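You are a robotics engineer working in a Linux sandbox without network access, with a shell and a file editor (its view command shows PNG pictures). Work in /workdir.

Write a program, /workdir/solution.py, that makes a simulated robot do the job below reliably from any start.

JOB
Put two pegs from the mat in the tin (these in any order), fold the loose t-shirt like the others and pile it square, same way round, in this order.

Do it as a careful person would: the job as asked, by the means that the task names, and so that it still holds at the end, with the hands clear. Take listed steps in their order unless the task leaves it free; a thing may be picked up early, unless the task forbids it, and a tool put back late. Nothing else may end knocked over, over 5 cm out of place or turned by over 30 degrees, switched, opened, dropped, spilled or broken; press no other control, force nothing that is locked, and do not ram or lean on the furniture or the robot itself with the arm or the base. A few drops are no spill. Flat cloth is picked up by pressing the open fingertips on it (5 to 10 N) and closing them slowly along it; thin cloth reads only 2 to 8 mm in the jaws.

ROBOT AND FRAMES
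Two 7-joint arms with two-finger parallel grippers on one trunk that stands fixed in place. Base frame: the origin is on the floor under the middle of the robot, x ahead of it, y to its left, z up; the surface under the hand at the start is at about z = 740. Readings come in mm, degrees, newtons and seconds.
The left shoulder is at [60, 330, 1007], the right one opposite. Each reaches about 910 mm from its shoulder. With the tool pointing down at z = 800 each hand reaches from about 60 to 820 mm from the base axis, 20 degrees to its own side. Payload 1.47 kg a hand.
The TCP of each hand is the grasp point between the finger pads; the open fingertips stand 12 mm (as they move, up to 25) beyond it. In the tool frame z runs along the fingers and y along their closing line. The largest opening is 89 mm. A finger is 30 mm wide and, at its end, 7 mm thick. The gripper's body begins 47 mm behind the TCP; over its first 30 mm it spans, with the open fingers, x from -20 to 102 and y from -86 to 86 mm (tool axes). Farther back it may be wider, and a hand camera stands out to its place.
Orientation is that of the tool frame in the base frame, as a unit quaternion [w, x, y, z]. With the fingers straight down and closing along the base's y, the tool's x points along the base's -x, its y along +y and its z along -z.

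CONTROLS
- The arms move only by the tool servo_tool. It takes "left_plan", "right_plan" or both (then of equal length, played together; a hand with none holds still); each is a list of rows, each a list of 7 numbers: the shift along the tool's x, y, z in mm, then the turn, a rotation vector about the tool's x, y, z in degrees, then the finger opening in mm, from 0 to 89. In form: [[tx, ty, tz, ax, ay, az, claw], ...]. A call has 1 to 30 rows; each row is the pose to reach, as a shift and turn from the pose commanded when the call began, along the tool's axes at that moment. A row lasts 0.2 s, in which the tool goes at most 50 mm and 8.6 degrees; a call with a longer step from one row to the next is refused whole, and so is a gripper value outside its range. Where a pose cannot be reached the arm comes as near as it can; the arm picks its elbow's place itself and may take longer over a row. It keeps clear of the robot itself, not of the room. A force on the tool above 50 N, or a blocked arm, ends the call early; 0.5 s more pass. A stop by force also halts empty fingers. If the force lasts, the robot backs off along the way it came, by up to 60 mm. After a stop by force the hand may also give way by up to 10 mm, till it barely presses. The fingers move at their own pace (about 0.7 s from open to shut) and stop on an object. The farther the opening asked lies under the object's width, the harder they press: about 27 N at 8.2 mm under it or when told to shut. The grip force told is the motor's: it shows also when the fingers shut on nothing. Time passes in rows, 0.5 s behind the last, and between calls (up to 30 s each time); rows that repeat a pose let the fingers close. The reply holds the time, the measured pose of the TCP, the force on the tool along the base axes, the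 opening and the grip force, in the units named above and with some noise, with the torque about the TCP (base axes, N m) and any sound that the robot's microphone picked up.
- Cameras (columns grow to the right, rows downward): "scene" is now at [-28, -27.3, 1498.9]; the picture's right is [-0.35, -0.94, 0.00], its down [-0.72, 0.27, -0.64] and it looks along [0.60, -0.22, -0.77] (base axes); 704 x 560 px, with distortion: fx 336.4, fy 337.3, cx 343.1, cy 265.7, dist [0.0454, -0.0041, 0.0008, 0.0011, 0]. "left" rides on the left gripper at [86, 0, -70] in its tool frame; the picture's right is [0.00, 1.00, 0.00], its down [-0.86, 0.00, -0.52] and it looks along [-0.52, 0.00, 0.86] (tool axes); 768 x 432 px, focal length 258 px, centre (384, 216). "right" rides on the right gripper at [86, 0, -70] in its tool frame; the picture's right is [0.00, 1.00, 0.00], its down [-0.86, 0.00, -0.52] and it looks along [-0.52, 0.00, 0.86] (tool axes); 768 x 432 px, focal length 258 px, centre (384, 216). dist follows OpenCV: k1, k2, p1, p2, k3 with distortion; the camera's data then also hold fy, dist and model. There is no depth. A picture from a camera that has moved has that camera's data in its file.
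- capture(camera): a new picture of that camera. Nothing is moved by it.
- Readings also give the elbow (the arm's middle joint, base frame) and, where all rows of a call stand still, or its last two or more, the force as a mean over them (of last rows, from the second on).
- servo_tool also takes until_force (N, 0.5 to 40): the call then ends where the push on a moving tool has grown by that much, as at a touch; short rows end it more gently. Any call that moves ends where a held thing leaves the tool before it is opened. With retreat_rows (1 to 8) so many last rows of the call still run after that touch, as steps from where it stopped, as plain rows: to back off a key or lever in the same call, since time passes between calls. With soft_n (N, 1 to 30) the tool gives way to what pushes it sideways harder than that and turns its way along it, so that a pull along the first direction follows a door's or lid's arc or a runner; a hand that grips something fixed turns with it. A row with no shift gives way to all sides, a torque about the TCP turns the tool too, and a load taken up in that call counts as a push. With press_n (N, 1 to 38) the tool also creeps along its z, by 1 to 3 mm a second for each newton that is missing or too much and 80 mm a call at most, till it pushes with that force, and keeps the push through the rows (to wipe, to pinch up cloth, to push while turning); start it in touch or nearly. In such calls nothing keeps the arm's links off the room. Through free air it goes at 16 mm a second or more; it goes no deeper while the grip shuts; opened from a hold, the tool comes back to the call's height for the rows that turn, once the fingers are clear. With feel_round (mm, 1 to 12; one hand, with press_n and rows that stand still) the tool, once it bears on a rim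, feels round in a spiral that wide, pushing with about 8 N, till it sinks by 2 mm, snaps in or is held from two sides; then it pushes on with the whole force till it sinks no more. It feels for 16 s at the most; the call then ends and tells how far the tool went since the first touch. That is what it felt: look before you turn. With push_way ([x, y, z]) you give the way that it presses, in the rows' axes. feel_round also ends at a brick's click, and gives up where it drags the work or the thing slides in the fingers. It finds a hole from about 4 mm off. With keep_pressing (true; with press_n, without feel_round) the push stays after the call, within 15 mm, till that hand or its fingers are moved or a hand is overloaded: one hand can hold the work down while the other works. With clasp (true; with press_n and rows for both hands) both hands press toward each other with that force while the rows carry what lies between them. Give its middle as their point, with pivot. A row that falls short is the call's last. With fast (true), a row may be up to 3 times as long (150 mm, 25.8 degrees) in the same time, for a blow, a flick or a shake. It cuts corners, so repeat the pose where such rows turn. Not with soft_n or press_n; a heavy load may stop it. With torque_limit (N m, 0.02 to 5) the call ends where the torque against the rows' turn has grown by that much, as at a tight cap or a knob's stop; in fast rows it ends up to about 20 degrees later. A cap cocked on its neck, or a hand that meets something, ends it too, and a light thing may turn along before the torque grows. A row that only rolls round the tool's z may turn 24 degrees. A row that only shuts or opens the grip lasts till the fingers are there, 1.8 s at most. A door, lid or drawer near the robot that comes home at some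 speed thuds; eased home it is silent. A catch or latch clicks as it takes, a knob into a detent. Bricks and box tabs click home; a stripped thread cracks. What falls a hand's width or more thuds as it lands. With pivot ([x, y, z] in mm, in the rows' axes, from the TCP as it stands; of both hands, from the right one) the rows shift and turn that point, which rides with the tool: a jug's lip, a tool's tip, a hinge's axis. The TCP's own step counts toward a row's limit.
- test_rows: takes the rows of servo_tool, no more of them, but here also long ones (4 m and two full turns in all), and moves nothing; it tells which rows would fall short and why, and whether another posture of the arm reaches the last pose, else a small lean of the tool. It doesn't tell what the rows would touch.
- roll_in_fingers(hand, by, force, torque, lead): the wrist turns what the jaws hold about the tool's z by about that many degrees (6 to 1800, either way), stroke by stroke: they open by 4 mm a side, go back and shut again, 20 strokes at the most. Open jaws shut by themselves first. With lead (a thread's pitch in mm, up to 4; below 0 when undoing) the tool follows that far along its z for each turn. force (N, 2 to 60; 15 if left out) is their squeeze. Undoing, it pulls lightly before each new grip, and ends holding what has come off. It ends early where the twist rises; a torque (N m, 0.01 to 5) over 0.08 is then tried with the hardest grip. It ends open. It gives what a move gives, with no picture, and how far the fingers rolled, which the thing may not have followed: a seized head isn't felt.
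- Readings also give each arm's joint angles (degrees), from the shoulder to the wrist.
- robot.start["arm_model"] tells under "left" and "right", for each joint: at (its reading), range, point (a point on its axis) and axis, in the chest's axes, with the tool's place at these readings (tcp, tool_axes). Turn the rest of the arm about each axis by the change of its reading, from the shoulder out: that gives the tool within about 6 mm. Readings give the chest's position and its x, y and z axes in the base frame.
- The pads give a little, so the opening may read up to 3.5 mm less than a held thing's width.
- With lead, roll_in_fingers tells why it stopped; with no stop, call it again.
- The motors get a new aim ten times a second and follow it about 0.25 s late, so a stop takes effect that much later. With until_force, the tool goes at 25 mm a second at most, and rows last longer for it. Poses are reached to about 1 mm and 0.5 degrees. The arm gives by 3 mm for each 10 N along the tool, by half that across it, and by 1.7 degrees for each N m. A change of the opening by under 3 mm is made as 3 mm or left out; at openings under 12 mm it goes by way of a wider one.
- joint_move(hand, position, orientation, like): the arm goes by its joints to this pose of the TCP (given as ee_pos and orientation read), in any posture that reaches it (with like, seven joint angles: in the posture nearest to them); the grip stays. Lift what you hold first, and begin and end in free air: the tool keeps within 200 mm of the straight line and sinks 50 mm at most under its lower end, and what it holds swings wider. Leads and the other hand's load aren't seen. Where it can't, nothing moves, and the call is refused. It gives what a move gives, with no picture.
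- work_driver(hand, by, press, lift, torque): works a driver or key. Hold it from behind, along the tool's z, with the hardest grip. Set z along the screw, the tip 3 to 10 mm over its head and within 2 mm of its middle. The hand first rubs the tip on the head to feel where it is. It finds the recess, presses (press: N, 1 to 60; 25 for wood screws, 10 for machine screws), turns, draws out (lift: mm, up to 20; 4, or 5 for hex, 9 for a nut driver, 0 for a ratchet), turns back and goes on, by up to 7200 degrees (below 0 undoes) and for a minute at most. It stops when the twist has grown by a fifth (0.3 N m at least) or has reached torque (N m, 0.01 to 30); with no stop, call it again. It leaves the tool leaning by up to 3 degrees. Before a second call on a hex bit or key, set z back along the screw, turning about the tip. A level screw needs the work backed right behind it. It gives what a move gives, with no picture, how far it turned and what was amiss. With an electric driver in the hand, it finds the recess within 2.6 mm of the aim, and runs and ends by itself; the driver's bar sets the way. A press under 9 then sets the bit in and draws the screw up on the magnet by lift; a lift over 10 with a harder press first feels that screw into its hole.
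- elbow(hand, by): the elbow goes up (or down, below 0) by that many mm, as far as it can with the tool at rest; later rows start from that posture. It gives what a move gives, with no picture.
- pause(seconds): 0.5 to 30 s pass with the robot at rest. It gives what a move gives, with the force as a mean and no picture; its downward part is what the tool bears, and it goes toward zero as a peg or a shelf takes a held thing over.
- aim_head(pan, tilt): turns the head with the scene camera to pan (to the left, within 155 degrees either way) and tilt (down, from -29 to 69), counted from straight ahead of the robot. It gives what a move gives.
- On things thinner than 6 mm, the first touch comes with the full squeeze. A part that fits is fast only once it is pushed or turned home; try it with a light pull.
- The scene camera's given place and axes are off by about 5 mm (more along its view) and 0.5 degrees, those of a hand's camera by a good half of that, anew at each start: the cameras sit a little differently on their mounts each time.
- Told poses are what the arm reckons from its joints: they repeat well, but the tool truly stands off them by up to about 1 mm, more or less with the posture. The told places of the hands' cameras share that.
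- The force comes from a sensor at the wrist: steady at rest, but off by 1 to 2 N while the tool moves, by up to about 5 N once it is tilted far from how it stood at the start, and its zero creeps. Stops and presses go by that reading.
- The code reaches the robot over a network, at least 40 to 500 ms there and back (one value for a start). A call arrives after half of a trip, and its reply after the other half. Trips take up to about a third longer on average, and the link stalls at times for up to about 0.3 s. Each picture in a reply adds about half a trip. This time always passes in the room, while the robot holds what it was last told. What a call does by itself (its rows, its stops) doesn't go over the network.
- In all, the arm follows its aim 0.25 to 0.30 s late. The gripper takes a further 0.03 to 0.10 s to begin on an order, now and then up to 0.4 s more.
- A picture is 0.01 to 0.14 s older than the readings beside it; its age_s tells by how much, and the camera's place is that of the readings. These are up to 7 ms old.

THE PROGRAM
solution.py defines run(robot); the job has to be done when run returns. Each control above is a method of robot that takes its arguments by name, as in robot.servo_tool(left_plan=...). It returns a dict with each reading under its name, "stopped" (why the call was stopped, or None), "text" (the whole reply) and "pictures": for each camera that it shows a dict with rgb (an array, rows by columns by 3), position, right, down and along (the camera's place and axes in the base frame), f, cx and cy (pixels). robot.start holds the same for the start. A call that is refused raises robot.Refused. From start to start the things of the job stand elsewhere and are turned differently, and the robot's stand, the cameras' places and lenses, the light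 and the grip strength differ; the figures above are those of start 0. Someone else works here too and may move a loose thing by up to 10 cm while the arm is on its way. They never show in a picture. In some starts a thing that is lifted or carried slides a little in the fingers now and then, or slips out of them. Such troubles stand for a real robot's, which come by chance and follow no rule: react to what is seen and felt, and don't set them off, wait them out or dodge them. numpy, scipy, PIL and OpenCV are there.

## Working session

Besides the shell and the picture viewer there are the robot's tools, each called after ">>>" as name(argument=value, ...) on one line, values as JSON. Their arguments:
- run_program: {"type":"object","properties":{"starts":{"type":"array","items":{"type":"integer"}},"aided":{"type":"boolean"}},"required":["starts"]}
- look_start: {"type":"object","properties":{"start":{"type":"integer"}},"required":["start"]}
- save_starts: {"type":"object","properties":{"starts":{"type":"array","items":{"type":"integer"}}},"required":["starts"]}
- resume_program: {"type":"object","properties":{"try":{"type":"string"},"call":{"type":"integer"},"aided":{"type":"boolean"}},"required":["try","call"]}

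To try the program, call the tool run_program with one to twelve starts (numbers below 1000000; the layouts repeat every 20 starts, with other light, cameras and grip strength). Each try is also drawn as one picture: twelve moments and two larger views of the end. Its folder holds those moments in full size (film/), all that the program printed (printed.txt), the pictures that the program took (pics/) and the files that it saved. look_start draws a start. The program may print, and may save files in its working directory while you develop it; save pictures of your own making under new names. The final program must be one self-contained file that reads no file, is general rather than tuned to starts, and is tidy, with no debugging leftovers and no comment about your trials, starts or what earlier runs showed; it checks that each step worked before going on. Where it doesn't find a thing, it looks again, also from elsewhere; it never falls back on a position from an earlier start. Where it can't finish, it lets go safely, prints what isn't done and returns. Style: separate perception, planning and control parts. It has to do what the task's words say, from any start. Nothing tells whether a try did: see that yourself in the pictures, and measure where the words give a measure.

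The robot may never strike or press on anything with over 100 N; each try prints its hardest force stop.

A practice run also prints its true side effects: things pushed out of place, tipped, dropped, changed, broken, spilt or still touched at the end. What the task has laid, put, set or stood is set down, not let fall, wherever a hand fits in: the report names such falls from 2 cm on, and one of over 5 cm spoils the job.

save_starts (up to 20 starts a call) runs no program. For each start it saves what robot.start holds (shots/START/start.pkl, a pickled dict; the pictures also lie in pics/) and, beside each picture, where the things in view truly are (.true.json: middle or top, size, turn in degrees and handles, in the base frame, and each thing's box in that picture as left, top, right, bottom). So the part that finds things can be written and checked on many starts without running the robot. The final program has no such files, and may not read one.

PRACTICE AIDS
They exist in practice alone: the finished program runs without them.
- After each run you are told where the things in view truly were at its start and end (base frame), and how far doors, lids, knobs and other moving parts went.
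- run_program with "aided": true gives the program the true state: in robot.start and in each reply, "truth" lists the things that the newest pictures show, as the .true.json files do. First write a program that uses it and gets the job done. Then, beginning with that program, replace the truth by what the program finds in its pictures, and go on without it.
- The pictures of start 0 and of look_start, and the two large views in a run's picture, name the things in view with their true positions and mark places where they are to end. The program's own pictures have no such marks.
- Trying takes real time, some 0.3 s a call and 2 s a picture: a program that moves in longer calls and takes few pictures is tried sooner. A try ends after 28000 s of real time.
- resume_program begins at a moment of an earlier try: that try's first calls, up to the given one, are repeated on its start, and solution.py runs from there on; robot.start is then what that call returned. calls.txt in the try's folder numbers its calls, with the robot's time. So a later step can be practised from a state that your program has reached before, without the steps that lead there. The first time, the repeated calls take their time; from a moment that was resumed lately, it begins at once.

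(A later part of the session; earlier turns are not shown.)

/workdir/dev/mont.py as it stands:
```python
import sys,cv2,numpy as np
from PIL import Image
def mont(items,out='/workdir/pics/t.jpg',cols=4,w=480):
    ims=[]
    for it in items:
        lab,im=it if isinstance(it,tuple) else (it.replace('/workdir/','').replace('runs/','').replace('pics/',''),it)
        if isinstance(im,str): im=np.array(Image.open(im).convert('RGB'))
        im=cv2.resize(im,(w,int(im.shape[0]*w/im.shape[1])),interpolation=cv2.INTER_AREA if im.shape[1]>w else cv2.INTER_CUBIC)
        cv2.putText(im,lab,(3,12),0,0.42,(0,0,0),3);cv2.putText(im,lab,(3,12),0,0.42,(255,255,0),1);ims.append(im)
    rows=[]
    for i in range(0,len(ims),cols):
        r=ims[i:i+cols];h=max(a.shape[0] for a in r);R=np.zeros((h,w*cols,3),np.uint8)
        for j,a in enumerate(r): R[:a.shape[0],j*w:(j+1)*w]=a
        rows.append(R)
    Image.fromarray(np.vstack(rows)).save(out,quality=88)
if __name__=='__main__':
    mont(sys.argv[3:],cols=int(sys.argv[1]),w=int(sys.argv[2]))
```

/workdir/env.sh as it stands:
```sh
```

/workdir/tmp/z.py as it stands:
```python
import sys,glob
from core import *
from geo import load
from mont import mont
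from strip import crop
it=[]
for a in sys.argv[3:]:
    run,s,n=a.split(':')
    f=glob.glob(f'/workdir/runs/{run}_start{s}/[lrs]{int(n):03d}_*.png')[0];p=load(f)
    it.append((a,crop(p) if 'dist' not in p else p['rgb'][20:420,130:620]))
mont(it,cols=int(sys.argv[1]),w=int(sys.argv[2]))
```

View /workdir/pics/u.jpg

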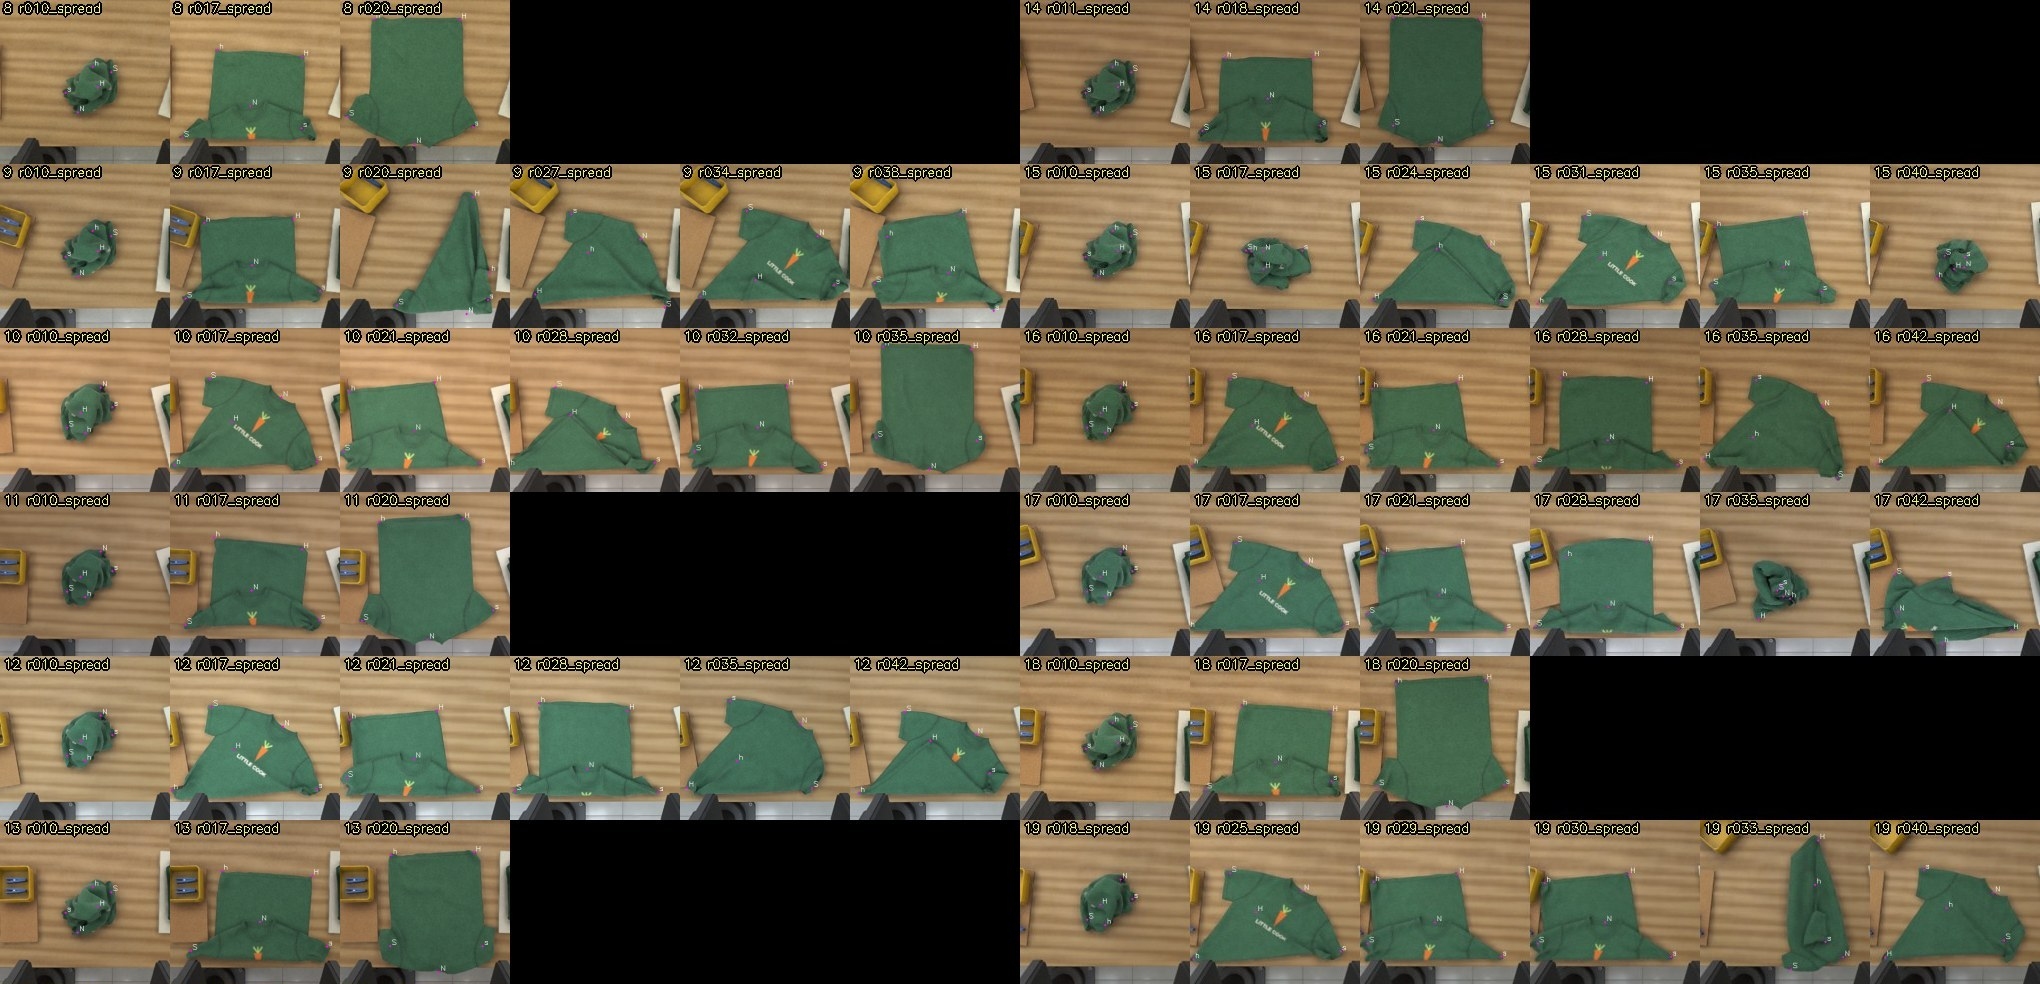

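```bash
cd /workdir; sed -n '/# ---- spreading/,/# ---- folding/p' tmp/parts_v3/5_job.py; sed -n '/^def loose_ends/,/^def farthest_tip/p;/^def tip_at/,/^def loose/p' tmp/parts_v3/2_perception.py; sed -n '/^def tip_grip/,/^def lay_line/p' tmp/parts_v3/3_planning.py; sed -n '/    def pinch/,$p' tmp/parts_v3/4_control.py
```

```text
    # ---- spreading

    def spread(self):
        """Gets the shirt to lie flat and face down with its collar toward the robot."""
        by_hem = False
        for _ in range(10):
            try:
                view, mask = self.look_at_shirt()
                hem = find_part(mask, HEM)
                square = hem.error < 3.3 and hem.frame.v[0] > 0.8
                if square and hem.frame.local(GRID[mask])[:, 1].min() < 50 and find_motif(view, mask) is None:
                    return fit_pattern(mask, BODY, [hem.frame]).frame, mask
                by_hem = square and not by_hem and pinch_posture("left", hem_grips(hem.frame)["left"]) is not None
                if by_hem:
                    self.lay_by_hem(hem_grips(hem.frame))
                    continue
                grips = sleeve_grips(view, mask) or {"right": self.first_grip(mask)}
                self.arms.pinch(grips, anchored=False)
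                if "left" not in grips:
                    self.take_lowest_corner()
                self.lay_stretched()
            except Mishap as mishap:
                print("Spreading the shirt again:", mishap)
                by_hem = False
                self.put_cloth_down()
        return None

    def first_grip(self, mask):
        return tip_grip(sharp_tips(mask)[0], 14, 30)

    def take_lowest_corner(self):
        """Lets the shirt hang from the right hand, lays its lowest corner on the table and takes that with the left."""
        arms = self.arms
        arms.move({"right": dict(tips=arms.fingertips("right") + (0, 0, 140))},
                  {"right": dict(tcp=(420, -250, 1312), yaw=jaw_yaw("right", (420, -250), 0, arms.yaw("right")))})
        arms.move({"right": dict(tcp=(440, -250, 1280)), "rows": 2},
                  {"right": dict(tcp=(470, -540, 1005)), "left": dict(tcp=(430, -160, 960), yaw=-60, lean=25 * way(-60), claw=89)})
        found = [blob & (GRID[..., 1] > -470) for blob in cloth_blobs(View(arms.picture("left"), TABLE_Z + 4), self.pile)]
        if not found or not found[0].any():
            raise Mishap("the hanging end did not come to lie on the table")
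        arms.pinch({"left": tip_grip(farthest_tip(found[0], arms.position("right")[:2]), 17, 34)}, anchored=False)

    def lay_stretched(self):
        """Lifts the shirt with both hands, draws it taut between them and lays it toward the robot."""
        arms = self.arms
        span = min(arms.span(), 420.0)
        line = lay_line(self.tin, self.pile, 260)
        arms.move({hand: dict(tips=at(arms.fingertips(hand), max(arms.fingertips(hand)[2], 920))) for hand in HANDS},
                  abreast(480, line, 1130, span))
        arms.move(abreast(480, line, 1130, 580, 16), until_force=2)
        span = arms.span() - 15
        line = lay_line(self.tin, self.pile, span / 2)
        arms.move(abreast(480, line, 1130, span), abreast(660, line, 1110, span, 6), abreast(630, line, 1000, span, 3),
                  abreast(395, line, 790, span), abreast(330, line, 758, span, 2))
        arms.let_go(HANDS)

    def lay_by_hem(self, grips):
        """Lifts the shirt by both ends of its hem and lays it away from the robot."""
        arms = self.arms
        arms.pinch(grips)
        span = arms.span() + 4
        line = lay_line(self.tin, self.pile, 225)
        far = left_reach(line + span / 2, TABLE_Z + 28, 45)
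        rise = {hand: dict(tips=arms.fingertips(hand) + (-50, 0, 110)) for hand in HANDS}

        def to(x, z, rows=1):
            return abreast(x, line, z, span, rows)

        if HEM_LAY == "peel":
            arms.move(rise, to(400, 1020), to(270, 1085), to(235, 1085), {"rows": 2})
            arms.move(to(300, 1030, 2), to(far - 150, 850, 9), to(far, TABLE_Z + 28, 7))
        elif HEM_LAY == "edge":
            arms.move(rise, to(400, 1150), to(300, 1235), to(235, 1235), {"rows": 2})
            arms.move(to(235, 1090), to(300, 1030, 2), to(far - 150, 850, 9), to(far, TABLE_Z + 28, 7))
        else:
            arms.move(rise, to(400, 1150), to(300, 1235), {"rows": 3})
            arms.move(to(320, 1190, 2), to(far - 90, 830, 14), to(far, TABLE_Z + 28, 5))
        arms.let_go(HANDS)

    def put_cloth_down(self):
        """Lowers whatever cloth is still held onto the free middle of the table and opens the hands."""
        arms = self.arms
        keeper = next((hand for hand in reversed(HANDS) if arms.holds(hand)), None)
        for hand in HANDS:
            if hand != keeper:
                arms.move({hand: dict(claw=40)}, {hand: dict(tcp=at(arms.position(hand), max(arms.position(hand)[2], 860)))})
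                arms.move({hand: PARKED if hand == "left" else from_above((500, -620), 460)}, fast=True)
        if keeper:
            arms.move({keeper: dict(tips=at(arms.fingertips(keeper), 1000))}, {keeper: dict(tips=np.array([450, -340, 1260]))},
                      {keeper: dict(tips=np.array([490, -330, TABLE_Z + 80]))})
            arms.let_go([keeper])

    # ---- folding
def tip_at(mask, point, radius=40.0):
    """A point of the outline with the direction that leads into the cloth."""
    cloth = GRID[mask]
    return point, unit(cloth[np.linalg.norm(cloth - point, axis=1) < radius].mean(0) - point)


def sharp_tips(mask):
    """Corners that stick out of the cloth's outline, sharpest first."""
    edge = outline(mask)
    fill = sum(sample(cv2.filter2D(mask.astype(np.float32), -1, disc(r) / disc(r).sum()), edge) for r in (20, 40))
    tips = []
    for point in edge[np.argsort(fill)]:
        if all(length(point - tip) > 50 for tip in tips):
            tips.append(point)
            if len(tips) == 6:
                break
    return [tip_at(mask, tip) for tip in tips]


def farthest_tip(mask, origin):
    edge = outline(mask)
    return tip_at(mask, edge[np.argmax(np.linalg.norm(edge - origin, axis=1))])


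def both_halves(points):
    points = np.asarray(points, float)
    return np.vstack([points * [-1, 1], points])


def along_edge(corners, count):
    return np.vstack([np.linspace(a, b, count) for a, b in zip(corners, corners[1:])])


def flank_pattern(side):
    """A sleeve and the side seam below it."""
    edge = np.vstack([along_edge([(205, 82), *SHIRT_HALF[5:8]], 5), along_edge([(177, 220), (175, 390)], 12)])
    marks, inside = [SHIRT_HALF[7], (175, 380)], [(200, 150), (150, 120), (140, 260), (155, 340)]
    return Pattern(*(np.array(points, float) * (side, 1) for points in (marks, edge, inside)))


HEM = Pattern(np.array([(176.0, 380.0), (-100.0, 460.0)]), both_halves(along_edge([(177, 320), SHIRT_HALF[8], (10, 460)], 8)),
              both_halves([(50, 420), (130, 420), (50, 330), (130, 330)]))
BODY = Pattern(HEM.marks, np.vstack([both_halves(along_edge([*SHIRT_HALF[1:4], (100, 20)], 3)), HEM.edge]),
               both_halves([(60, v) for v in (80, 180, 280, 380)]))
FLANKS = {side: flank_pattern(side) for side in (1, -1)}


def misfit(distance, pattern, poses):
    """Mean gap between a pattern and the cloth's outline; a pose is the place of the pattern's middle and its angle."""
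    turn = np.radians(poses[:, 2:])

    def gaps(points):
        u, v = (points - pattern.edge.mean(0)).T
        x, y = poses[:, :1] + v * np.cos(turn) - u * np.sin(turn), poses[:, 1:2] + v * np.sin(turn) + u * np.cos(turn)
        return sample(distance, np.stack([x, y], -1))

    return np.minimum(np.abs(gaps(pattern.edge)), 12).mean(1) + np.clip(gaps(pattern.inside), 0, 20).mean(1)


def fit_pattern(mask, pattern, frames, reach=4.0):
    """The shirt's frame, near one of those given, in which the pattern fits the outline best, and the misfit."""
    distance, middle = signed_distance(mask), pattern.edge.mean(0)
    guesses = np.array([[*frame.world(middle), frame.angle] for frame in frames])
    steps = np.stack(np.meshgrid(*[np.arange(-2, 3)] * 3), -1).reshape(-1, 3) * [1, 1, 0.3]
    fits = []
    for pose in guesses[np.argsort(misfit(distance, pattern, guesses))[:8]]:
        for size in (reach, reach, reach / 2, reach / 4, reach / 8):
            poses = pose + steps * size
            errors = misfit(distance, pattern, poses)
            pose = poses[np.argmin(errors)]
        fits.append((errors.min(), tuple(pose)))
    error, (x, y, angle) = min(fits)
    return Fit(Frame(Frame((x, y), angle).world(-middle), wrap(angle)), error)


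def find_part(mask, pattern):
    """Tries the pattern's two marks on all pairs of points of the outline that are as far apart."""
    edge = outline(mask)[::2]
    first, second = pattern.marks
    pairs = np.argwhere(np.abs(np.linalg.norm(edge[None] - edge[:, None], axis=2) - length(second - first)) < 2.5)
    angles = [heading(edge[b] - edge[a]) - heading((second - first)[::-1]) for a, b in pairs]
    frames = [Frame(Frame(edge[a], angle).world(-first), angle) for (a, _), angle in zip(pairs, angles)]
    return fit_pattern(mask, pattern, frames) if frames else Fit(None, math.inf)


def is_face_up(view, mask, frame):
    motif = find_motif(view, mask)
    return motif is not None and length(frame.local(motif) - (0, PRINT_V)) < 45


def tip_grip(tip, inset, opening):
    """A grip that gathers a corner of the cloth from its sides."""
    point, inward = tip
    return Grip(point + inset * inward, across(inward), opening)


def edge_grip(mask, point, inward, opening, margin=3.0):
    """A grip just inside the cloth's edge where the line through the point crosses it."""
    line = point + np.arange(-40.0, 60.0)[:, None] * inward
    edge = line[np.argmax(sample(mask.astype(np.float32), line) > 0.5)]
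    return Grip(edge + (opening / 2 + margin) * inward, inward, opening)


def sleeve_grip(mask, frame, side, flat):
    """A grip on a flat sleeve's lower corner, from which the other sleeve hangs lowest, or on a rumpled one's end."""
    if flat:
        return tip_grip((frame.world(SHIRT_HALF[6] * (side, 1)), -0.37 * side * frame.u - 0.93 * frame.v), 24, 34)
    edge = outline(mask & (GRID[..., 0] > TABLE_NEAR + 15))
    u, v = frame.local(edge).T
    return tip_grip(tip_at(mask, edge[np.argmax(side * u - 2 * np.maximum(np.abs(v - 145) - 75, 0))]), 17, 34)


def sleeve_grips(view, mask):
    """Grips with which the shirt, laid toward the robot, comes to lie face down; maybe the right hand's alone."""
    fits = {side: find_part(mask, pattern) for side, pattern in FLANKS.items()}
    seen = min(fits, key=lambda side: fits[side].error)
    frame, error = fits[seen]
    if error > 7.5:
        return None
    if error > 4.0 or sample(signed_distance(mask), frame.world([(-125 * seen, 80)]))[0] > 0:
        return {"right": sleeve_grip(mask, frame, seen, error < 4.0)}
    wearers_left = 1 if is_face_up(view, mask, frame) else -1
    sides = {"right": wearers_left, "left": -wearers_left}
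    grips = {hand: sleeve_grip(mask, frame, side, side == seen) for hand, side in sides.items()}
    if grips["left"].spot[1] > grips["right"].spot[1] + 150 and pinch_posture("left", grips["left"]):
        return grips
    return {"right": grips["right"]}


def hem_grips(frame, inset=(0.0, 0.0)):
    """A grip on each end of the hem, closing along the corner's diagonal."""
    corners = {hand: (SIDE[hand] * (BODY_HALF - 17 - inset[0]), SHIRT_LENGTH - 17 - inset[1]) for hand in HANDS}
    return {hand: Grip(frame.world(corners[hand]), unit(-SIDE[hand] * frame.u - frame.v), 28.0) for hand in HANDS}


def lay_line(tin, pile, half_span):
    def pinch(self, grips, surface=TABLE_Z, prefer=None, anchored=True):
        """Presses the open fingertips on the cloth and closes them; if anchored, the inner finger stays put."""
        over, down, slide = {}, {}, {}
        for hand, grip in grips.items():
            posture = pinch_posture(hand, grip)
            if posture is None or grip.spot[0] < TABLE_NEAR + 5:
                raise Mishap("the cloth is out of the %s hand's reach" % hand)
            inward, lean = posture
            tilt = math.radians(length(lean))
            tips = at(grip.spot + unit(lean) * min(8.0, length(lean)), surface + 8 + 15 * math.sin(tilt))
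            yaw = jaw_yaw(hand, tips, heading(inward), (prefer or {}).get(hand))
            over[hand] = dict(tips=tips + [0, 0, 70], yaw=yaw, lean=lean, claw=grip.opening)
            down[hand] = dict(tips=tips, lean=lean)
            slide[hand] = at(inward, 0) * (grip.opening / 2 if anchored else 1.5)
        self.move(over, {"rows": 1}, fast=True)
        self.move(down, {"rows": 1})
        for hand, grip in grips.items():
            closing = [{hand: self.shifted(hand, slide[hand] * share, claw=claw)}
                       for share, claw in ((0.25, grip.opening * 0.75), (0.5, max(grip.opening * 0.5, 12)), (1.0, 0))]
            closing[-1]["rows"] = 1
            downward = [float(v) for v in self.matrix(hand).T @ [0, 0, -1.0]]
            self.move({"rows": 3}, *closing, {"rows": 1}, press_n=7, push_way=downward)
            if not self.holds(hand):
                raise Mishap("the %s hand caught no cloth" % hand)

    def let_go(self, hands, opening=28.0):
        """Opens the fingers and draws them back and up."""
        def back(hand, along, up):
            return dict(tips=self.fingertips(hand) - along * self.matrix(hand)[:, 2] + (0, 0, up), wish=self.state(hand)[4:6])

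        self.move({hand: dict(claw=opening) for hand in hands}, {hand: back(hand, 30, 0) for hand in hands},
                  {hand: back(hand, 50, 25) for hand in hands})
```

```bash
cd /workdir; for f in 008_start8 008_start10 016_start28 016_start29 016_start22 016_start20; do echo == $f; sed -n '/pic r01[01]_spread/,/pic r01[2-9]_spread/p' runs/$f/log.txt | sed -E 's/ q \[[^]]*\]//g' | grep -v "look_at_shirt" | cut -c1-170 | head -20; done
```

```text
== 008_start8
[83|52.4|c34]   pic r010_spread [[587, -389, 742], [511, -408, 741], [490, -287, 741], [567, -458, 743], [415, -332, 741]] 0.17 867.0
[84|52.4|c34]   = find_part (None,inf)
[84|52.4|c34]   = find_part (F(810,-232,166.3),15.3)
[84|52.4|c34]   = find_part (F(246,-101,-11.8),18.0)
[84|52.4|c34]   = sleeve_grips None
[86|55.0|c35] spread.pinch 6 fast r [489,-286,841] gap 25.2 F [-0.3,0.0,-0.2]; 
[98|56.4|c36] spread.pinch 3 r [489,-287,771] gap 25.2 F [-0.3,0.0,0.9]; 
[154|59.3|c37] spread.pinch 7 press_n r [492,-287,769] gap 3.6 F [-2.0,-0.3,7.2]; 
[221|62.4|c38] spread.take_lowest_corner 12 r [421,-253,1309] gap 3.6 F [-0.2,-0.3,-0.9]; 
[273|66.5|c40] spread.take_lowest_corner 11 l [431,-159,961] gap 88.8 F [0.1,0.3,0.1]; r [468,-541,1006] gap 3.6 F [-0.4,-0.4,-0.1]; 
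[281|66.5|c42]   pic l013_take_lowest_corner [[469, -294, 742], [452, -457, 741], [473, -527, 950], [452, -227, 747], [472, -487, 742]] 0.23 990.0
[310|69.7|c43] take_lowest_corner.pinch 4 fast l [449,-236,840] gap 34.0 F [0.1,0.4,-0.1]; 
[323|71.0|c44] take_lowest_corner.pinch 3 l [449,-235,770] gap 34.0 F [0.2,0.2,-0.2]; 
[357|74.1|c45] take_lowest_corner.pinch 7 press_n l [450,-237,767] gap 3.2 F [-1.4,0.3,7.5]; 
[357|74.1|c45]   = lay_line -325.0
[389|76.6|c46] spread.lay_stretched 9 l [476,-129,1149] gap 3.2 F [0.6,0.1,-1.3]; r [480,-518,1155] gap 3.6 F [-0.3,0.1,-0.3]; 
[429|80.0|c48] spread.lay_stretched 16 until_force l [479,-81,1153] gap 3.2 F [-0.1,-0.9,-0.6]; r [480,-569,1156] gap 3.6 F [-0.3,1.6,-0.4]; stopped in row 10 (left hand)
[432|80.0|c49]   = lay_line -325.0
[495|85.0|c50] spread.lay_stretched 19 l [330,-88,783] gap 3.2 F [0.6,0.1,-0.4]; r [330,-560,783] gap 3.6 F [0.0,0.1,0.1]; 
[518|87.0|c52] lay_stretched.let_go 3 l [330,-88,858] gap 28.4 F [0.0,0.5,-0.1]; r [330,-561,857] gap 28.4 F [-0.2,-0.3,-0.1]; 
== 008_start10
[94|58.2|c34]   pic r010_spread [[444, -360, 742], [519, -342, 741], [541, -463, 741], [463, -292, 743], [615, -418, 741]] 0.17 867.0
[95|58.2|c34]   = find_part (None,inf)
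[95|58.2|c34]   = find_part (F(222,-510,-14.8),15.5)
[95|58.2|c34]   = find_part (F(396,-75,-45.9),17.7)
[95|58.2|c34]   = sleeve_grips None
[98|61.0|c35] spread.pinch 6 fast r [540,-462,840] gap 24.8 F [0.0,0.4,0.2]; 
[112|62.5|c36] spread.pinch 3 r [541,-463,772] gap 24.8 F [-0.1,0.0,0.4]; 
[239|69.9|c37] spread.pinch 7 press_n r [543,-463,769] gap 5.3 F [1.1,0.7,7.0]; 
[300|73.4|c38] spread.take_lowest_corner 13 r [423,-251,1308] gap 4.4 F [0.0,0.2,-1.3]; 
[339|77.0|c40] spread.take_lowest_corner 11 l [430,-160,959] gap 88.7 F [0.0,-0.3,0.6]; r [470,-539,1005] gap 4.4 F [-0.3,0.0,0.3]; 
[350|77.0|c42]   pic l013_take_lowest_corner [[430, -184, 743], [500, -372, 747], [462, -562, 957], [475, -268, 746], [407, -388, 778]] 0.23 986.0
[370|80.1|c43] take_lowest_corner.pinch 3 fast l [428,-194,840] gap 34.0 F [0.0,-0.6,0.4]; 
[384|81.6|c44] take_lowest_corner.pinch 3 l [428,-194,771] gap 34.0 F [0.0,-0.5,0.6]; 
[411|84.2|c45] take_lowest_corner.pinch 7 press_n l [431,-195,767] gap 6.5 F [0.4,0.1,6.9]; 
[411|84.2|c45]   = lay_line -325.0
[446|86.9|c46] spread.lay_stretched 9 l [480,-114,1147] gap 6.5 F [0.1,-1.1,-1.4]; r [481,-534,1155] gap 4.4 F [-0.3,0.0,-0.7]; 
[485|90.8|c48] spread.lay_stretched 16 until_force l [480,-62,1154] gap 6.0 F [-0.2,-2.6,0.1]; r [481,-587,1155] gap 4.4 F [-0.3,2.0,-0.3]; stopped in row 13 (left hand):
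[489|90.8|c49]   = lay_line -325.0
[561|96.7|c50] spread.lay_stretched 19 l [328,-68,784] gap 6.0 F [0.1,-1.4,0.5]; r [332,-579,783] gap 4.1 F [-0.2,0.8,-0.1]; 
[596|99.7|c52] lay_stretched.let_go 3 l [327,-69,858] gap 28.1 F [0.1,-0.6,0.2]; r [332,-579,857] gap 28.1 F [-0.2,0.0,-0.3]; 
== 016_start28
[102|50.7|c34]   pic r010_spread [[587, -390, 742], [511, -408, 741], [489, -287, 741], [567, -458, 743], [415, -332, 741]] 0.17 867.0
[102|50.7|c34]   = find_hem None
[102|50.7|c34]   = find_flank (F(823,-256,162.8),15.5)
[103|50.7|c34]   = find_flank (F(246,-101,-11.5),17.9)
[103|50.7|c34]   = sleeve_grips ({},0.0)
[105|52.6|c35] pinch.pinch 4 fast r [602,-446,841] gap 30.0 F [0.1,-0.2,0.2]; 
[127|53.8|c36] pinch.pinch 3 r [602,-447,772] gap 30.0 F [0.2,-0.1,1.1]; 
[361|61.0|c37] pinch.press 7 press_n r [603,-448,769] gap 5.9 F [-0.3,-0.3,7.6]; 
[490|64.3|c38] spread.take_lowest_corner 13 r [420,-270,1308] gap 5.6 F [-0.4,0.1,-0.7]; 
[589|67.2|c40] spread.take_lowest_corner 11 l [430,-160,960] gap 88.8 F [0.0,-0.6,-0.3]; r [470,-550,1006] gap 5.6 F [0.0,0.4,0.2]; 
[600|67.2|c42]   pic l013_take_lowest_corner [[452, -545, 742], [521, -352, 741], [491, -341, 741], [469, -569, 938], [428, -419, 768]] 0.15 991.0
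[639|69.1|c43] pinch.pinch 3 fast l [494,-330,845] gap 33.9 F [0.4,-0.2,0.5]; 
[668|70.2|c44] pinch.pinch 3 l [494,-331,776] gap 33.9 F [0.2,-0.4,1.7]; 
[745|73.6|c45] pinch.press 7 press_n l [496,-332,773] gap 5.3 F [-0.9,0.0,7.0]; 
[745|73.6|c45]   = lay_line -340.0
[817|76.3|c46] spread.lay_stretched 10 l [476,-180,1149] gap 4.8 F [-0.1,-0.4,-0.2]; r [480,-492,1155] gap 5.6 F [0.1,0.6,-0.3]; 
[869|78.4|c48] spread.lay_stretched 16 until_force l [477,-160,1150] gap 4.8 F [0.4,-2.1,-0.6]; r [480,-515,1154] gap 5.3 F [0.2,1.7,-0.5]; stopped in row 4 (right hand):
[1016|83.7|c50] spread.lay_stretched 19 l [320,-170,783] gap 4.5 F [0.1,-0.9,1.6]; r [321,-508,784] gap 5.3 F [0.1,1.0,-0.1]; 
[1055|85.3|c52] lay_stretched.let_go 3 l [320,-170,856] gap 28.3 F [0.2,0.0,0.1]; r [321,-509,857] gap 28.3 F [-0.1,0.2,-0.3]; 
[1063|88.1|c54]   pic r017_spread [[541, -359, 758], [363, -146, 761], [337, -155, 750], [349, -516, 762], [503, -338, 747]] 0.4 791.0
== 016_start29
[104|56.7|c34]   pic r010_spread [[587, -389, 742], [511, -408, 741], [490, -287, 741], [567, -458, 743], [415, -332, 741]] 0.17 867.0
[104|56.7|c34]   = find_hem None
[104|56.7|c34]   = find_flank (F(813,-232,165.4),15.5)
[104|56.7|c34]   = find_flank (F(245,-94,-12.0),18.0)
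[104|56.7|c34]   = sleeve_grips ({},0.0)
[107|58.9|c35] pinch.pinch 4 fast r [421,-321,841] gap 30.0 F [0.7,-0.6,-0.3]; 
[122|60.3|c36] pinch.pinch 3 r [423,-322,772] gap 30.0 F [0.6,-0.4,1.1]; 
[233|63.5|c37] pinch.press 7 press_n r [425,-321,768] gap 2.2 F [-0.4,-1.0,7.3]; 
[353|66.6|c38] spread.take_lowest_corner 12 r [423,-272,1309] gap 2.2 F [0.8,-0.4,-1.4]; 
[440|70.1|c40] spread.take_lowest_corner 11 l [431,-160,960] gap 88.8 F [-0.7,0.2,0.2]; r [468,-550,1007] gap 2.2 F [0.3,-0.2,0.5]; 
[458|70.1|c42]   pic l013_take_lowest_corner [[393, -364, 747], [512, -343, 754], [479, -553, 781], [466, -407, 780], [498, -559, 935]] 0.2 991.0
[495|72.4|c43] pinch.pinch 3 fast l [454,-331,843] gap 34.0 F [-0.4,0.2,-0.5]; 
[527|73.8|c44] pinch.pinch 3 l [455,-332,776] gap 34.0 F [-0.6,-0.3,-0.1]; 
[596|77.6|c45] pinch.press 7 press_n l [458,-333,770] gap 3.3 F [0.8,0.5,6.7]; 
[596|77.6|c45]   = lay_line -394.2
[643|80.3|c46] spread.lay_stretched 9 l [472,-229,1147] gap 3.3 F [-0.8,0.2,-0.1]; r [480,-551,1155] gap 2.2 F [0.2,-0.4,-0.1]; 
[700|84.3|c48] spread.lay_stretched 16 until_force l [475,-170,1150] gap 3.3 F [-0.7,-1.4,-0.1]; r [479,-613,1154] gap 2.2 F [0.4,0.8,-0.2]; stopped in row 9 (right hand)
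[792|90.1|c50] spread.lay_stretched 19 l [319,-181,783] gap 3.3 F [-0.3,-0.5,0.5]; r [322,-604,784] gap 2.2 F [0.4,0.1,0.7]; 
[832|92.9|c52] lay_stretched.let_go 3 l [318,-182,856] gap 28.5 F [-0.2,-0.2,0.2]; r [321,-605,857] gap 28.5 F [0.3,-0.1,-0.1]; 
[837|95.2|c54]   pic r017_spread [[459, -215, 750], [364, -189, 757], [456, -477, 759], [391, -377, 742], [284, -560, 741]] 0.43 781.0
== 016_start22
[116|58.9|c34]   pic r010_spread [[444, -360, 742], [519, -342, 741], [541, -463, 741], [463, -292, 743], [615, -418, 741]] 0.17 867.0
[116|58.9|c34]   = find_hem None
[116|58.9|c34]   = find_flank (F(210,-500,-15.7),15.3)
[116|58.9|c34]   = find_flank (F(397,-74,-46.8),17.7)
[116|58.9|c34]   = sleeve_grips ({},0.0)
[120|61.7|c35] pinch.pinch 6 fast r [530,-457,840] gap 29.6 F [0.2,0.1,0.1]; 
[133|63.2|c36] pinch.pinch 3 r [531,-457,772] gap 29.6 F [-0.1,-0.3,0.7]; 
[241|66.2|c37] pinch.press 7 press_n r [532,-456,770] gap 4.6 F [0.5,-0.4,7.4]; 
[441|69.8|c38] spread.take_lowest_corner 13 r [420,-268,1307] gap 4.6 F [-0.6,0.2,-0.8]; 
[597|73.4|c40] spread.take_lowest_corner 11 l [429,-160,961] gap 88.9 F [0.4,0.0,-0.2]; r [470,-550,1005] gap 4.6 F [0.2,0.2,-0.2]; 
[624|73.4|c42]   pic l013_take_lowest_corner [[468, -585, 838], [452, -514, 876], [467, -559, 933], [357, -353, 745], [434, -447, 746]] 0.22 1013.0
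[661|76.2|c43] pinch.pinch 3 fast l [355,-365,844] gap 34.6 F [0.2,-0.3,-0.3]; 
[681|77.8|c44] pinch.pinch 3 l [359,-363,775] gap 34.6 F [0.1,0.0,0.0]; 
[724|81.1|c45] pinch.press 7 press_n l [361,-364,770] gap 3.0 F [1.0,1.2,7.1]; 
[724|81.1|c45]   = lay_line -393.0
[791|84.1|c46] spread.lay_stretched 10 l [473,-228,1147] gap 3.0 F [0.3,0.0,0.3]; r [481,-548,1155] gap 4.6 F [0.0,0.1,-0.4]; 
[900|88.4|c48] spread.lay_stretched 16 until_force l [475,-167,1151] gap 3.0 F [0.1,-1.6,-0.3]; r [480,-614,1155] gap 4.6 F [-0.1,1.7,-0.5]; stopped in row 9 (left hand):
[1077|94.4|c50] spread.lay_stretched 19 l [321,-180,783] gap 3.0 F [0.1,-0.7,0.0]; r [322,-605,782] gap 4.6 F [0.0,0.7,0.2]; 
[1122|97.6|c52] lay_stretched.let_go 3 l [320,-180,856] gap 28.1 F [-0.2,-0.1,-0.1]; r [322,-606,855] gap 28.5 F [-0.2,0.3,-0.1]; 
[1128|99.9|c54]   pic r017_spread [[437, -511, 742], [414, -533, 745], [367, -598, 741], [311, -170, 741], [467, -375, 743]] 0.34 805.0
== 016_start20
[112|58.4|c36]   pic r011_spread [[444, -360, 742], [519, -342, 741], [541, -463, 741], [463, -292, 743], [615, -418, 741]] 0.17 867.0
[112|58.4|c36]   = find_hem None
[112|58.4|c36]   = find_flank (F(283,-889,14.9),16.2)
[113|58.4|c36]   = find_flank (F(855,-744,-166.6),16.3)
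[113|58.4|c36]   = sleeve_grips ({},0.0)
[115|60.7|c37] pinch.pinch 5 fast r [446,-671,839] gap 29.5 F [-0.1,-0.3,0.3]; 
[120|62.5|c38] pinch.pinch 3 r [454,-681,810] gap 29.9 F [-0.5,1.6,6.7]; stopped in row 3 (right hand): the force on the tool passed its limit at 57 N (the reading
[120|62.5|c38] PRINT Spreading the shirt again: stopped in row 3 (right hand): the force on the tool passed its limit at 57 N (the readings are from after the stop); the 
[125|64.0|c39] spread.put_cloth_down 2 l [400,90,1000] gap 40.3 F [-0.3,0.0,0.4]; 
[129|65.3|c40] spread.put_cloth_down 1 fast l [400,90,1000] gap 88.9 F [-0.4,-0.1,0.4]; 
[135|67.7|c41] spread.put_cloth_down 3 r [452,-679,858] gap 39.6 F [0.1,0.2,0.1]; 
[138|69.3|c42] spread.put_cloth_down 4 fast r [463,-622,1096] gap 88.6 F [0.1,0.2,0.2]; 
[142|70.8|c44]   pic r012_spread [[444, -360, 742], [519, -342, 741], [541, -463, 741], [463, -292, 743], [615, -418, 741]] 0.17 867.0
```

```bash
cd /workdir; . ./env.sh; python3 tmp/z.py 4 480 016:22:46 016:22:49 016:23:24 016:23:27 016:23:29 016:23:31 016:23:33 016:23:36; sed -n '/pic r024_spread/,$p' runs/016_start23/log.txt | sed -E 's/ q \[[^]]*\]//g' | grep -vE "look_at_shirt|pinch.pinch" | cut -c1-150 | head -52; grep -E "find_pile|find_folded|find_board|crossing" runs/016_start20/log.txt | cut -c1-150
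```

```text
[2108|184.3|c78]   pic r024_spread [[752, -213, 743], [769, -494, 751], [375, -506, 746], [376, -129, 746], [301, -387, 742]] 0.9 763.0
[2108|184.3|c78]   = find_hem F(281,-370,2.5)
[2114|186.8|c80]   pic r025_fold_sides [[752, -213, 743], [769, -494, 751], [375, -506, 746], [376, -129, 746], [301, -387, 742]] 0.9 763.0
[2114|186.8|c80]   = side_fold (266.7,([382.3, -131.7],[0.1, -1.0],26.0,None))
[2184|193.6|c83] pinch.press 7 press_n r [386,-143,766] gap 4.0 F [-0.4,2.0,6.2]; 
[2255|196.3|c84] fold_sides.fold_over 9 r [409,-423,777] gap 2.5 F [0.4,-0.3,-0.1]; 
[2308|199.7|c86] fold_over.let_go 3 r [412,-450,842] gap 22.5 F [0.6,-0.3,-0.5]; 
[2315|201.9|c88]   pic r027_fold_sides [[755, -254, 761], [769, -494, 751], [375, -506, 746], [406, -412, 749], [302, -388, 742]] 0.71 771.0
[2315|201.9|c88]   = side_fold (191.3,([375.8, -559.8],[-0.1, 1.0],26.0,None))
[2403|209.2|c91] pinch.press 7 press_n r [376,-550,767] gap 5.2 F [0.4,-2.3,6.8]; 
[2500|212.4|c92] fold_sides.fold_over 8 r [363,-417,777] gap 3.2 F [-0.2,0.1,-0.4]; 
[2557|214.9|c94] fold_over.let_go 3 r [360,-388,843] gap 22.0 F [0.0,-0.1,-0.3]; 
[2563|217.0|c96]   pic r029_fold_sides [[755, -255, 761], [759, -495, 752], [371, -484, 759], [407, -412, 749], [302, -389, 742]] 0.62 772.0
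[2563|217.0|c96]   = side_fold (121.8,([733.8, -236.6],[0.1, -1.0],26.0,None))
[2563|217.0|c96]   = side_fold (169.6,([721.2, -499.5],[-0.1, 1.0],26.0,None))
[2654|225.5|c99] pinch.press 7 press_n r [722,-489,764] gap 4.0 F [0.2,-2.1,5.6]; 
[2749|228.9|c100] fold_sides.fold_over 8 r [710,-400,775] gap 3.5 F [-0.2,0.1,-0.3]; 
[2806|231.4|c102] fold_over.let_go 3 r [706,-374,839] gap 21.5 F [0.2,-0.4,-1.4]; 
[2820|234.7|c104]   pic r031_fold_sides [[756, -256, 761], [747, -384, 751], [371, -483, 759], [407, -412, 749], [302, -389, 742]] 0.57 774.0
[2820|234.7|c104]   = side_fold (123.9,([734.7, -238.5],[0.1, -1.0],26.0,None))
[2820|234.7|c104]   = side_fold (116.8,([578.4, -466.4],[-0.1, 1.0],26.0,None))
[2893|242.0|c107] pinch.press 7 press_n r [737,-250,766] gap 2.8 F [0.2,1.2,6.0]; 
[2977|245.4|c108] fold_sides.fold_over 8 r [739,-282,775] gap 2.5 F [0.4,-0.6,0.0]; 
[3032|248.1|c110] fold_over.let_go 3 r [739,-311,840] gap 21.5 F [0.6,-0.3,0.0]; 
[3041|251.3|c112]   pic r033_fold_sides [[758, -278, 757], [748, -384, 751], [371, -483, 759], [407, -412, 749], [302, -389, 742]] 0.56 773.0
[3041|251.3|c112]   = side_fold (110.2,([604.7, -266.9],[0.1, -1.0],26.0,None))
[3041|251.3|c112]   = side_fold (116.8,([579.4, -465.9],[-0.1, 1.0],26.0,None))
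[3120|258.4|c115] pinch.press 7 press_n l [331,-313,771] gap 4.5 F [-1.0,-0.3,5.6]; 
[3191|260.8|c116] pinch.press 7 press_n r [341,-464,770] gap 3.5 F [-0.6,-0.6,7.0]; 
[3191|260.8|c116]   = left_reach 670.0
[3291|263.8|c117] fold_in_half 6 l [270,-312,780] gap 4.5 F [0.3,-0.9,-0.6]; r [279,-476,783] gap 3.2 F [0.5,-0.3,-0.1]; 
[3457|268.7|c119] fold_in_half 15 l [660,-262,782] gap 4.5 F [0.7,-2.2,-1.2]; r [680,-433,792] gap 3.2 F [-0.3,-0.6,0.3]; 
[3564|272.2|c121] fold_in_half.let_go 3 l [641,-228,837] gap 22.5 F [0.7,-2.4,-1.8]; r [680,-449,862] gap 22.5 F [0.5,-0.7,-0.3]; 
[3578|275.0|c123]   pic r036_look_at_pack [[714, -280, 758], [706, -392, 748], [659, -467, 753], [643, -375, 752], [649, -367, 765]] 0.28 806.0
[3581|277.4|c124] slide_pack.slide_cloth 3 fast r [660,-359,840] gap 88.8 F [-0.3,0.0,-1.2]; 
[3597|279.0|c125] slide_pack.slide_cloth 2 r [663,-360,777] gap 88.8 F [-0.2,-0.3,0.1]; 
[3699|283.4|c126] slide_cloth.press 17 press_n r [801,-316,762] gap 89.2 F [-2.0,-1.0,5.2]; 
[3728|284.9|c127] slide_pack.slide_cloth 2 r [800,-317,840] gap 88.8 F [-0.2,-0.3,-0.1]; 
[3744|286.9|c129]   pic r037_look_at_pack [[841, -238, 757], [832, -351, 747], [796, -423, 754], [774, -334, 752], [782, -324, 763]] 0.28 792.0
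[3747|290.1|c130] pile_up.look_at_board 6 fast l [400,90,1000] gap 88.8 F [-0.2,0.0,-0.1]; r [427,-802,1117] gap 88.8 F [0.0,-0.5,-0.2]; 
[3749|290.1|c131]   pic r038_look_at_board [[841, -238, 757], [832, -351, 747], [796, -423, 754], [774, -334, 752], [782, -324, 763]] 0.28 792.0
[3749|290.1|c131]   = find_board (F(494,-802,14.3),251.8,312.1)
[3752|293.3|c132] pile_up.slide_board 3 fast r [362,-887,864] gap 88.8 F [0.2,0.0,-0.3]; 
[3754|295.0|c133] pile_up.slide_board 4 r [364,-888,766] gap 88.8 F [0.5,-0.2,0.0]; 
[3766|299.9|c134] slide_board.press 26 press_n r [327,-548,758] gap 89.2 F [-2.2,1.1,8.0]; stopped in row 20 (right hand): the force on the tool passe
[3766|299.9|c134] ALL [('peg', [611.0, -11.0, 760.0], -98.0), ('tin', None, -97.0), ('peg', [573.0, -6.0, 760.0], -97.0), ('green t-s', [750.0, -322.0
[3766|299.9|c134] Traceback (most recent call last):
  File "/workdir/dev/spy.py", line 62, in main
    try: fn(spy,core)
         ~~^^^^^^^^^^
  File "solution.py", line 6, in exp
    try: job.run()
[95|50.7|c29] find_pile 6 fast l [400,89,1000] gap 88.9 F [0.0,-0.1,0.4] q [45,-11,-9,123,-2,68,-8]; r [380,-400,1200] gap 88.9 F [0.4,0.1,0.2] q [-19
[97|50.7|c30]   pic r008_find_pile [[444, -360, 742], [519, -342, 741], [541, -463, 741], [463, -292, 743], [615, -418, 741]] 0.17 867.0
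[98|50.7|c30]   = find_folded None
[100|52.9|c31] find_pile 4 fast l [400,90,1000] gap 88.9 F [0.2,0.0,0.4] q [45,-12,-9,124,-2,68,-8]; r [463,-650,1156] gap 88.9 F [0.3,0.0,0.2] q [-14
[102|52.9|c32]   pic r009_find_pile [[444, -360, 742], [519, -342, 741], [541, -463, 741], [463, -292, 743], [615, -418, 741]] 0.17 867.0
[102|52.9|c32]   = find_folded None
[106|56.2|c33] find_pile 6 fast l [400,90,1000] gap 88.9 F [0.1,-0.2,0.5] q [45,-12,-9,124,-2,68,-8]; r [461,-150,1157] gap 88.9 F [0.0,0.2,0.4] q [-1
[108|56.2|c34]   pic r010_find_pile [[444, -360, 742], [519, -342, 741], [541, -463, 741], [463, -292, 743], [615, -418, 741]] 0.17 867.0
[108|56.2|c34]   = find_folded None
```

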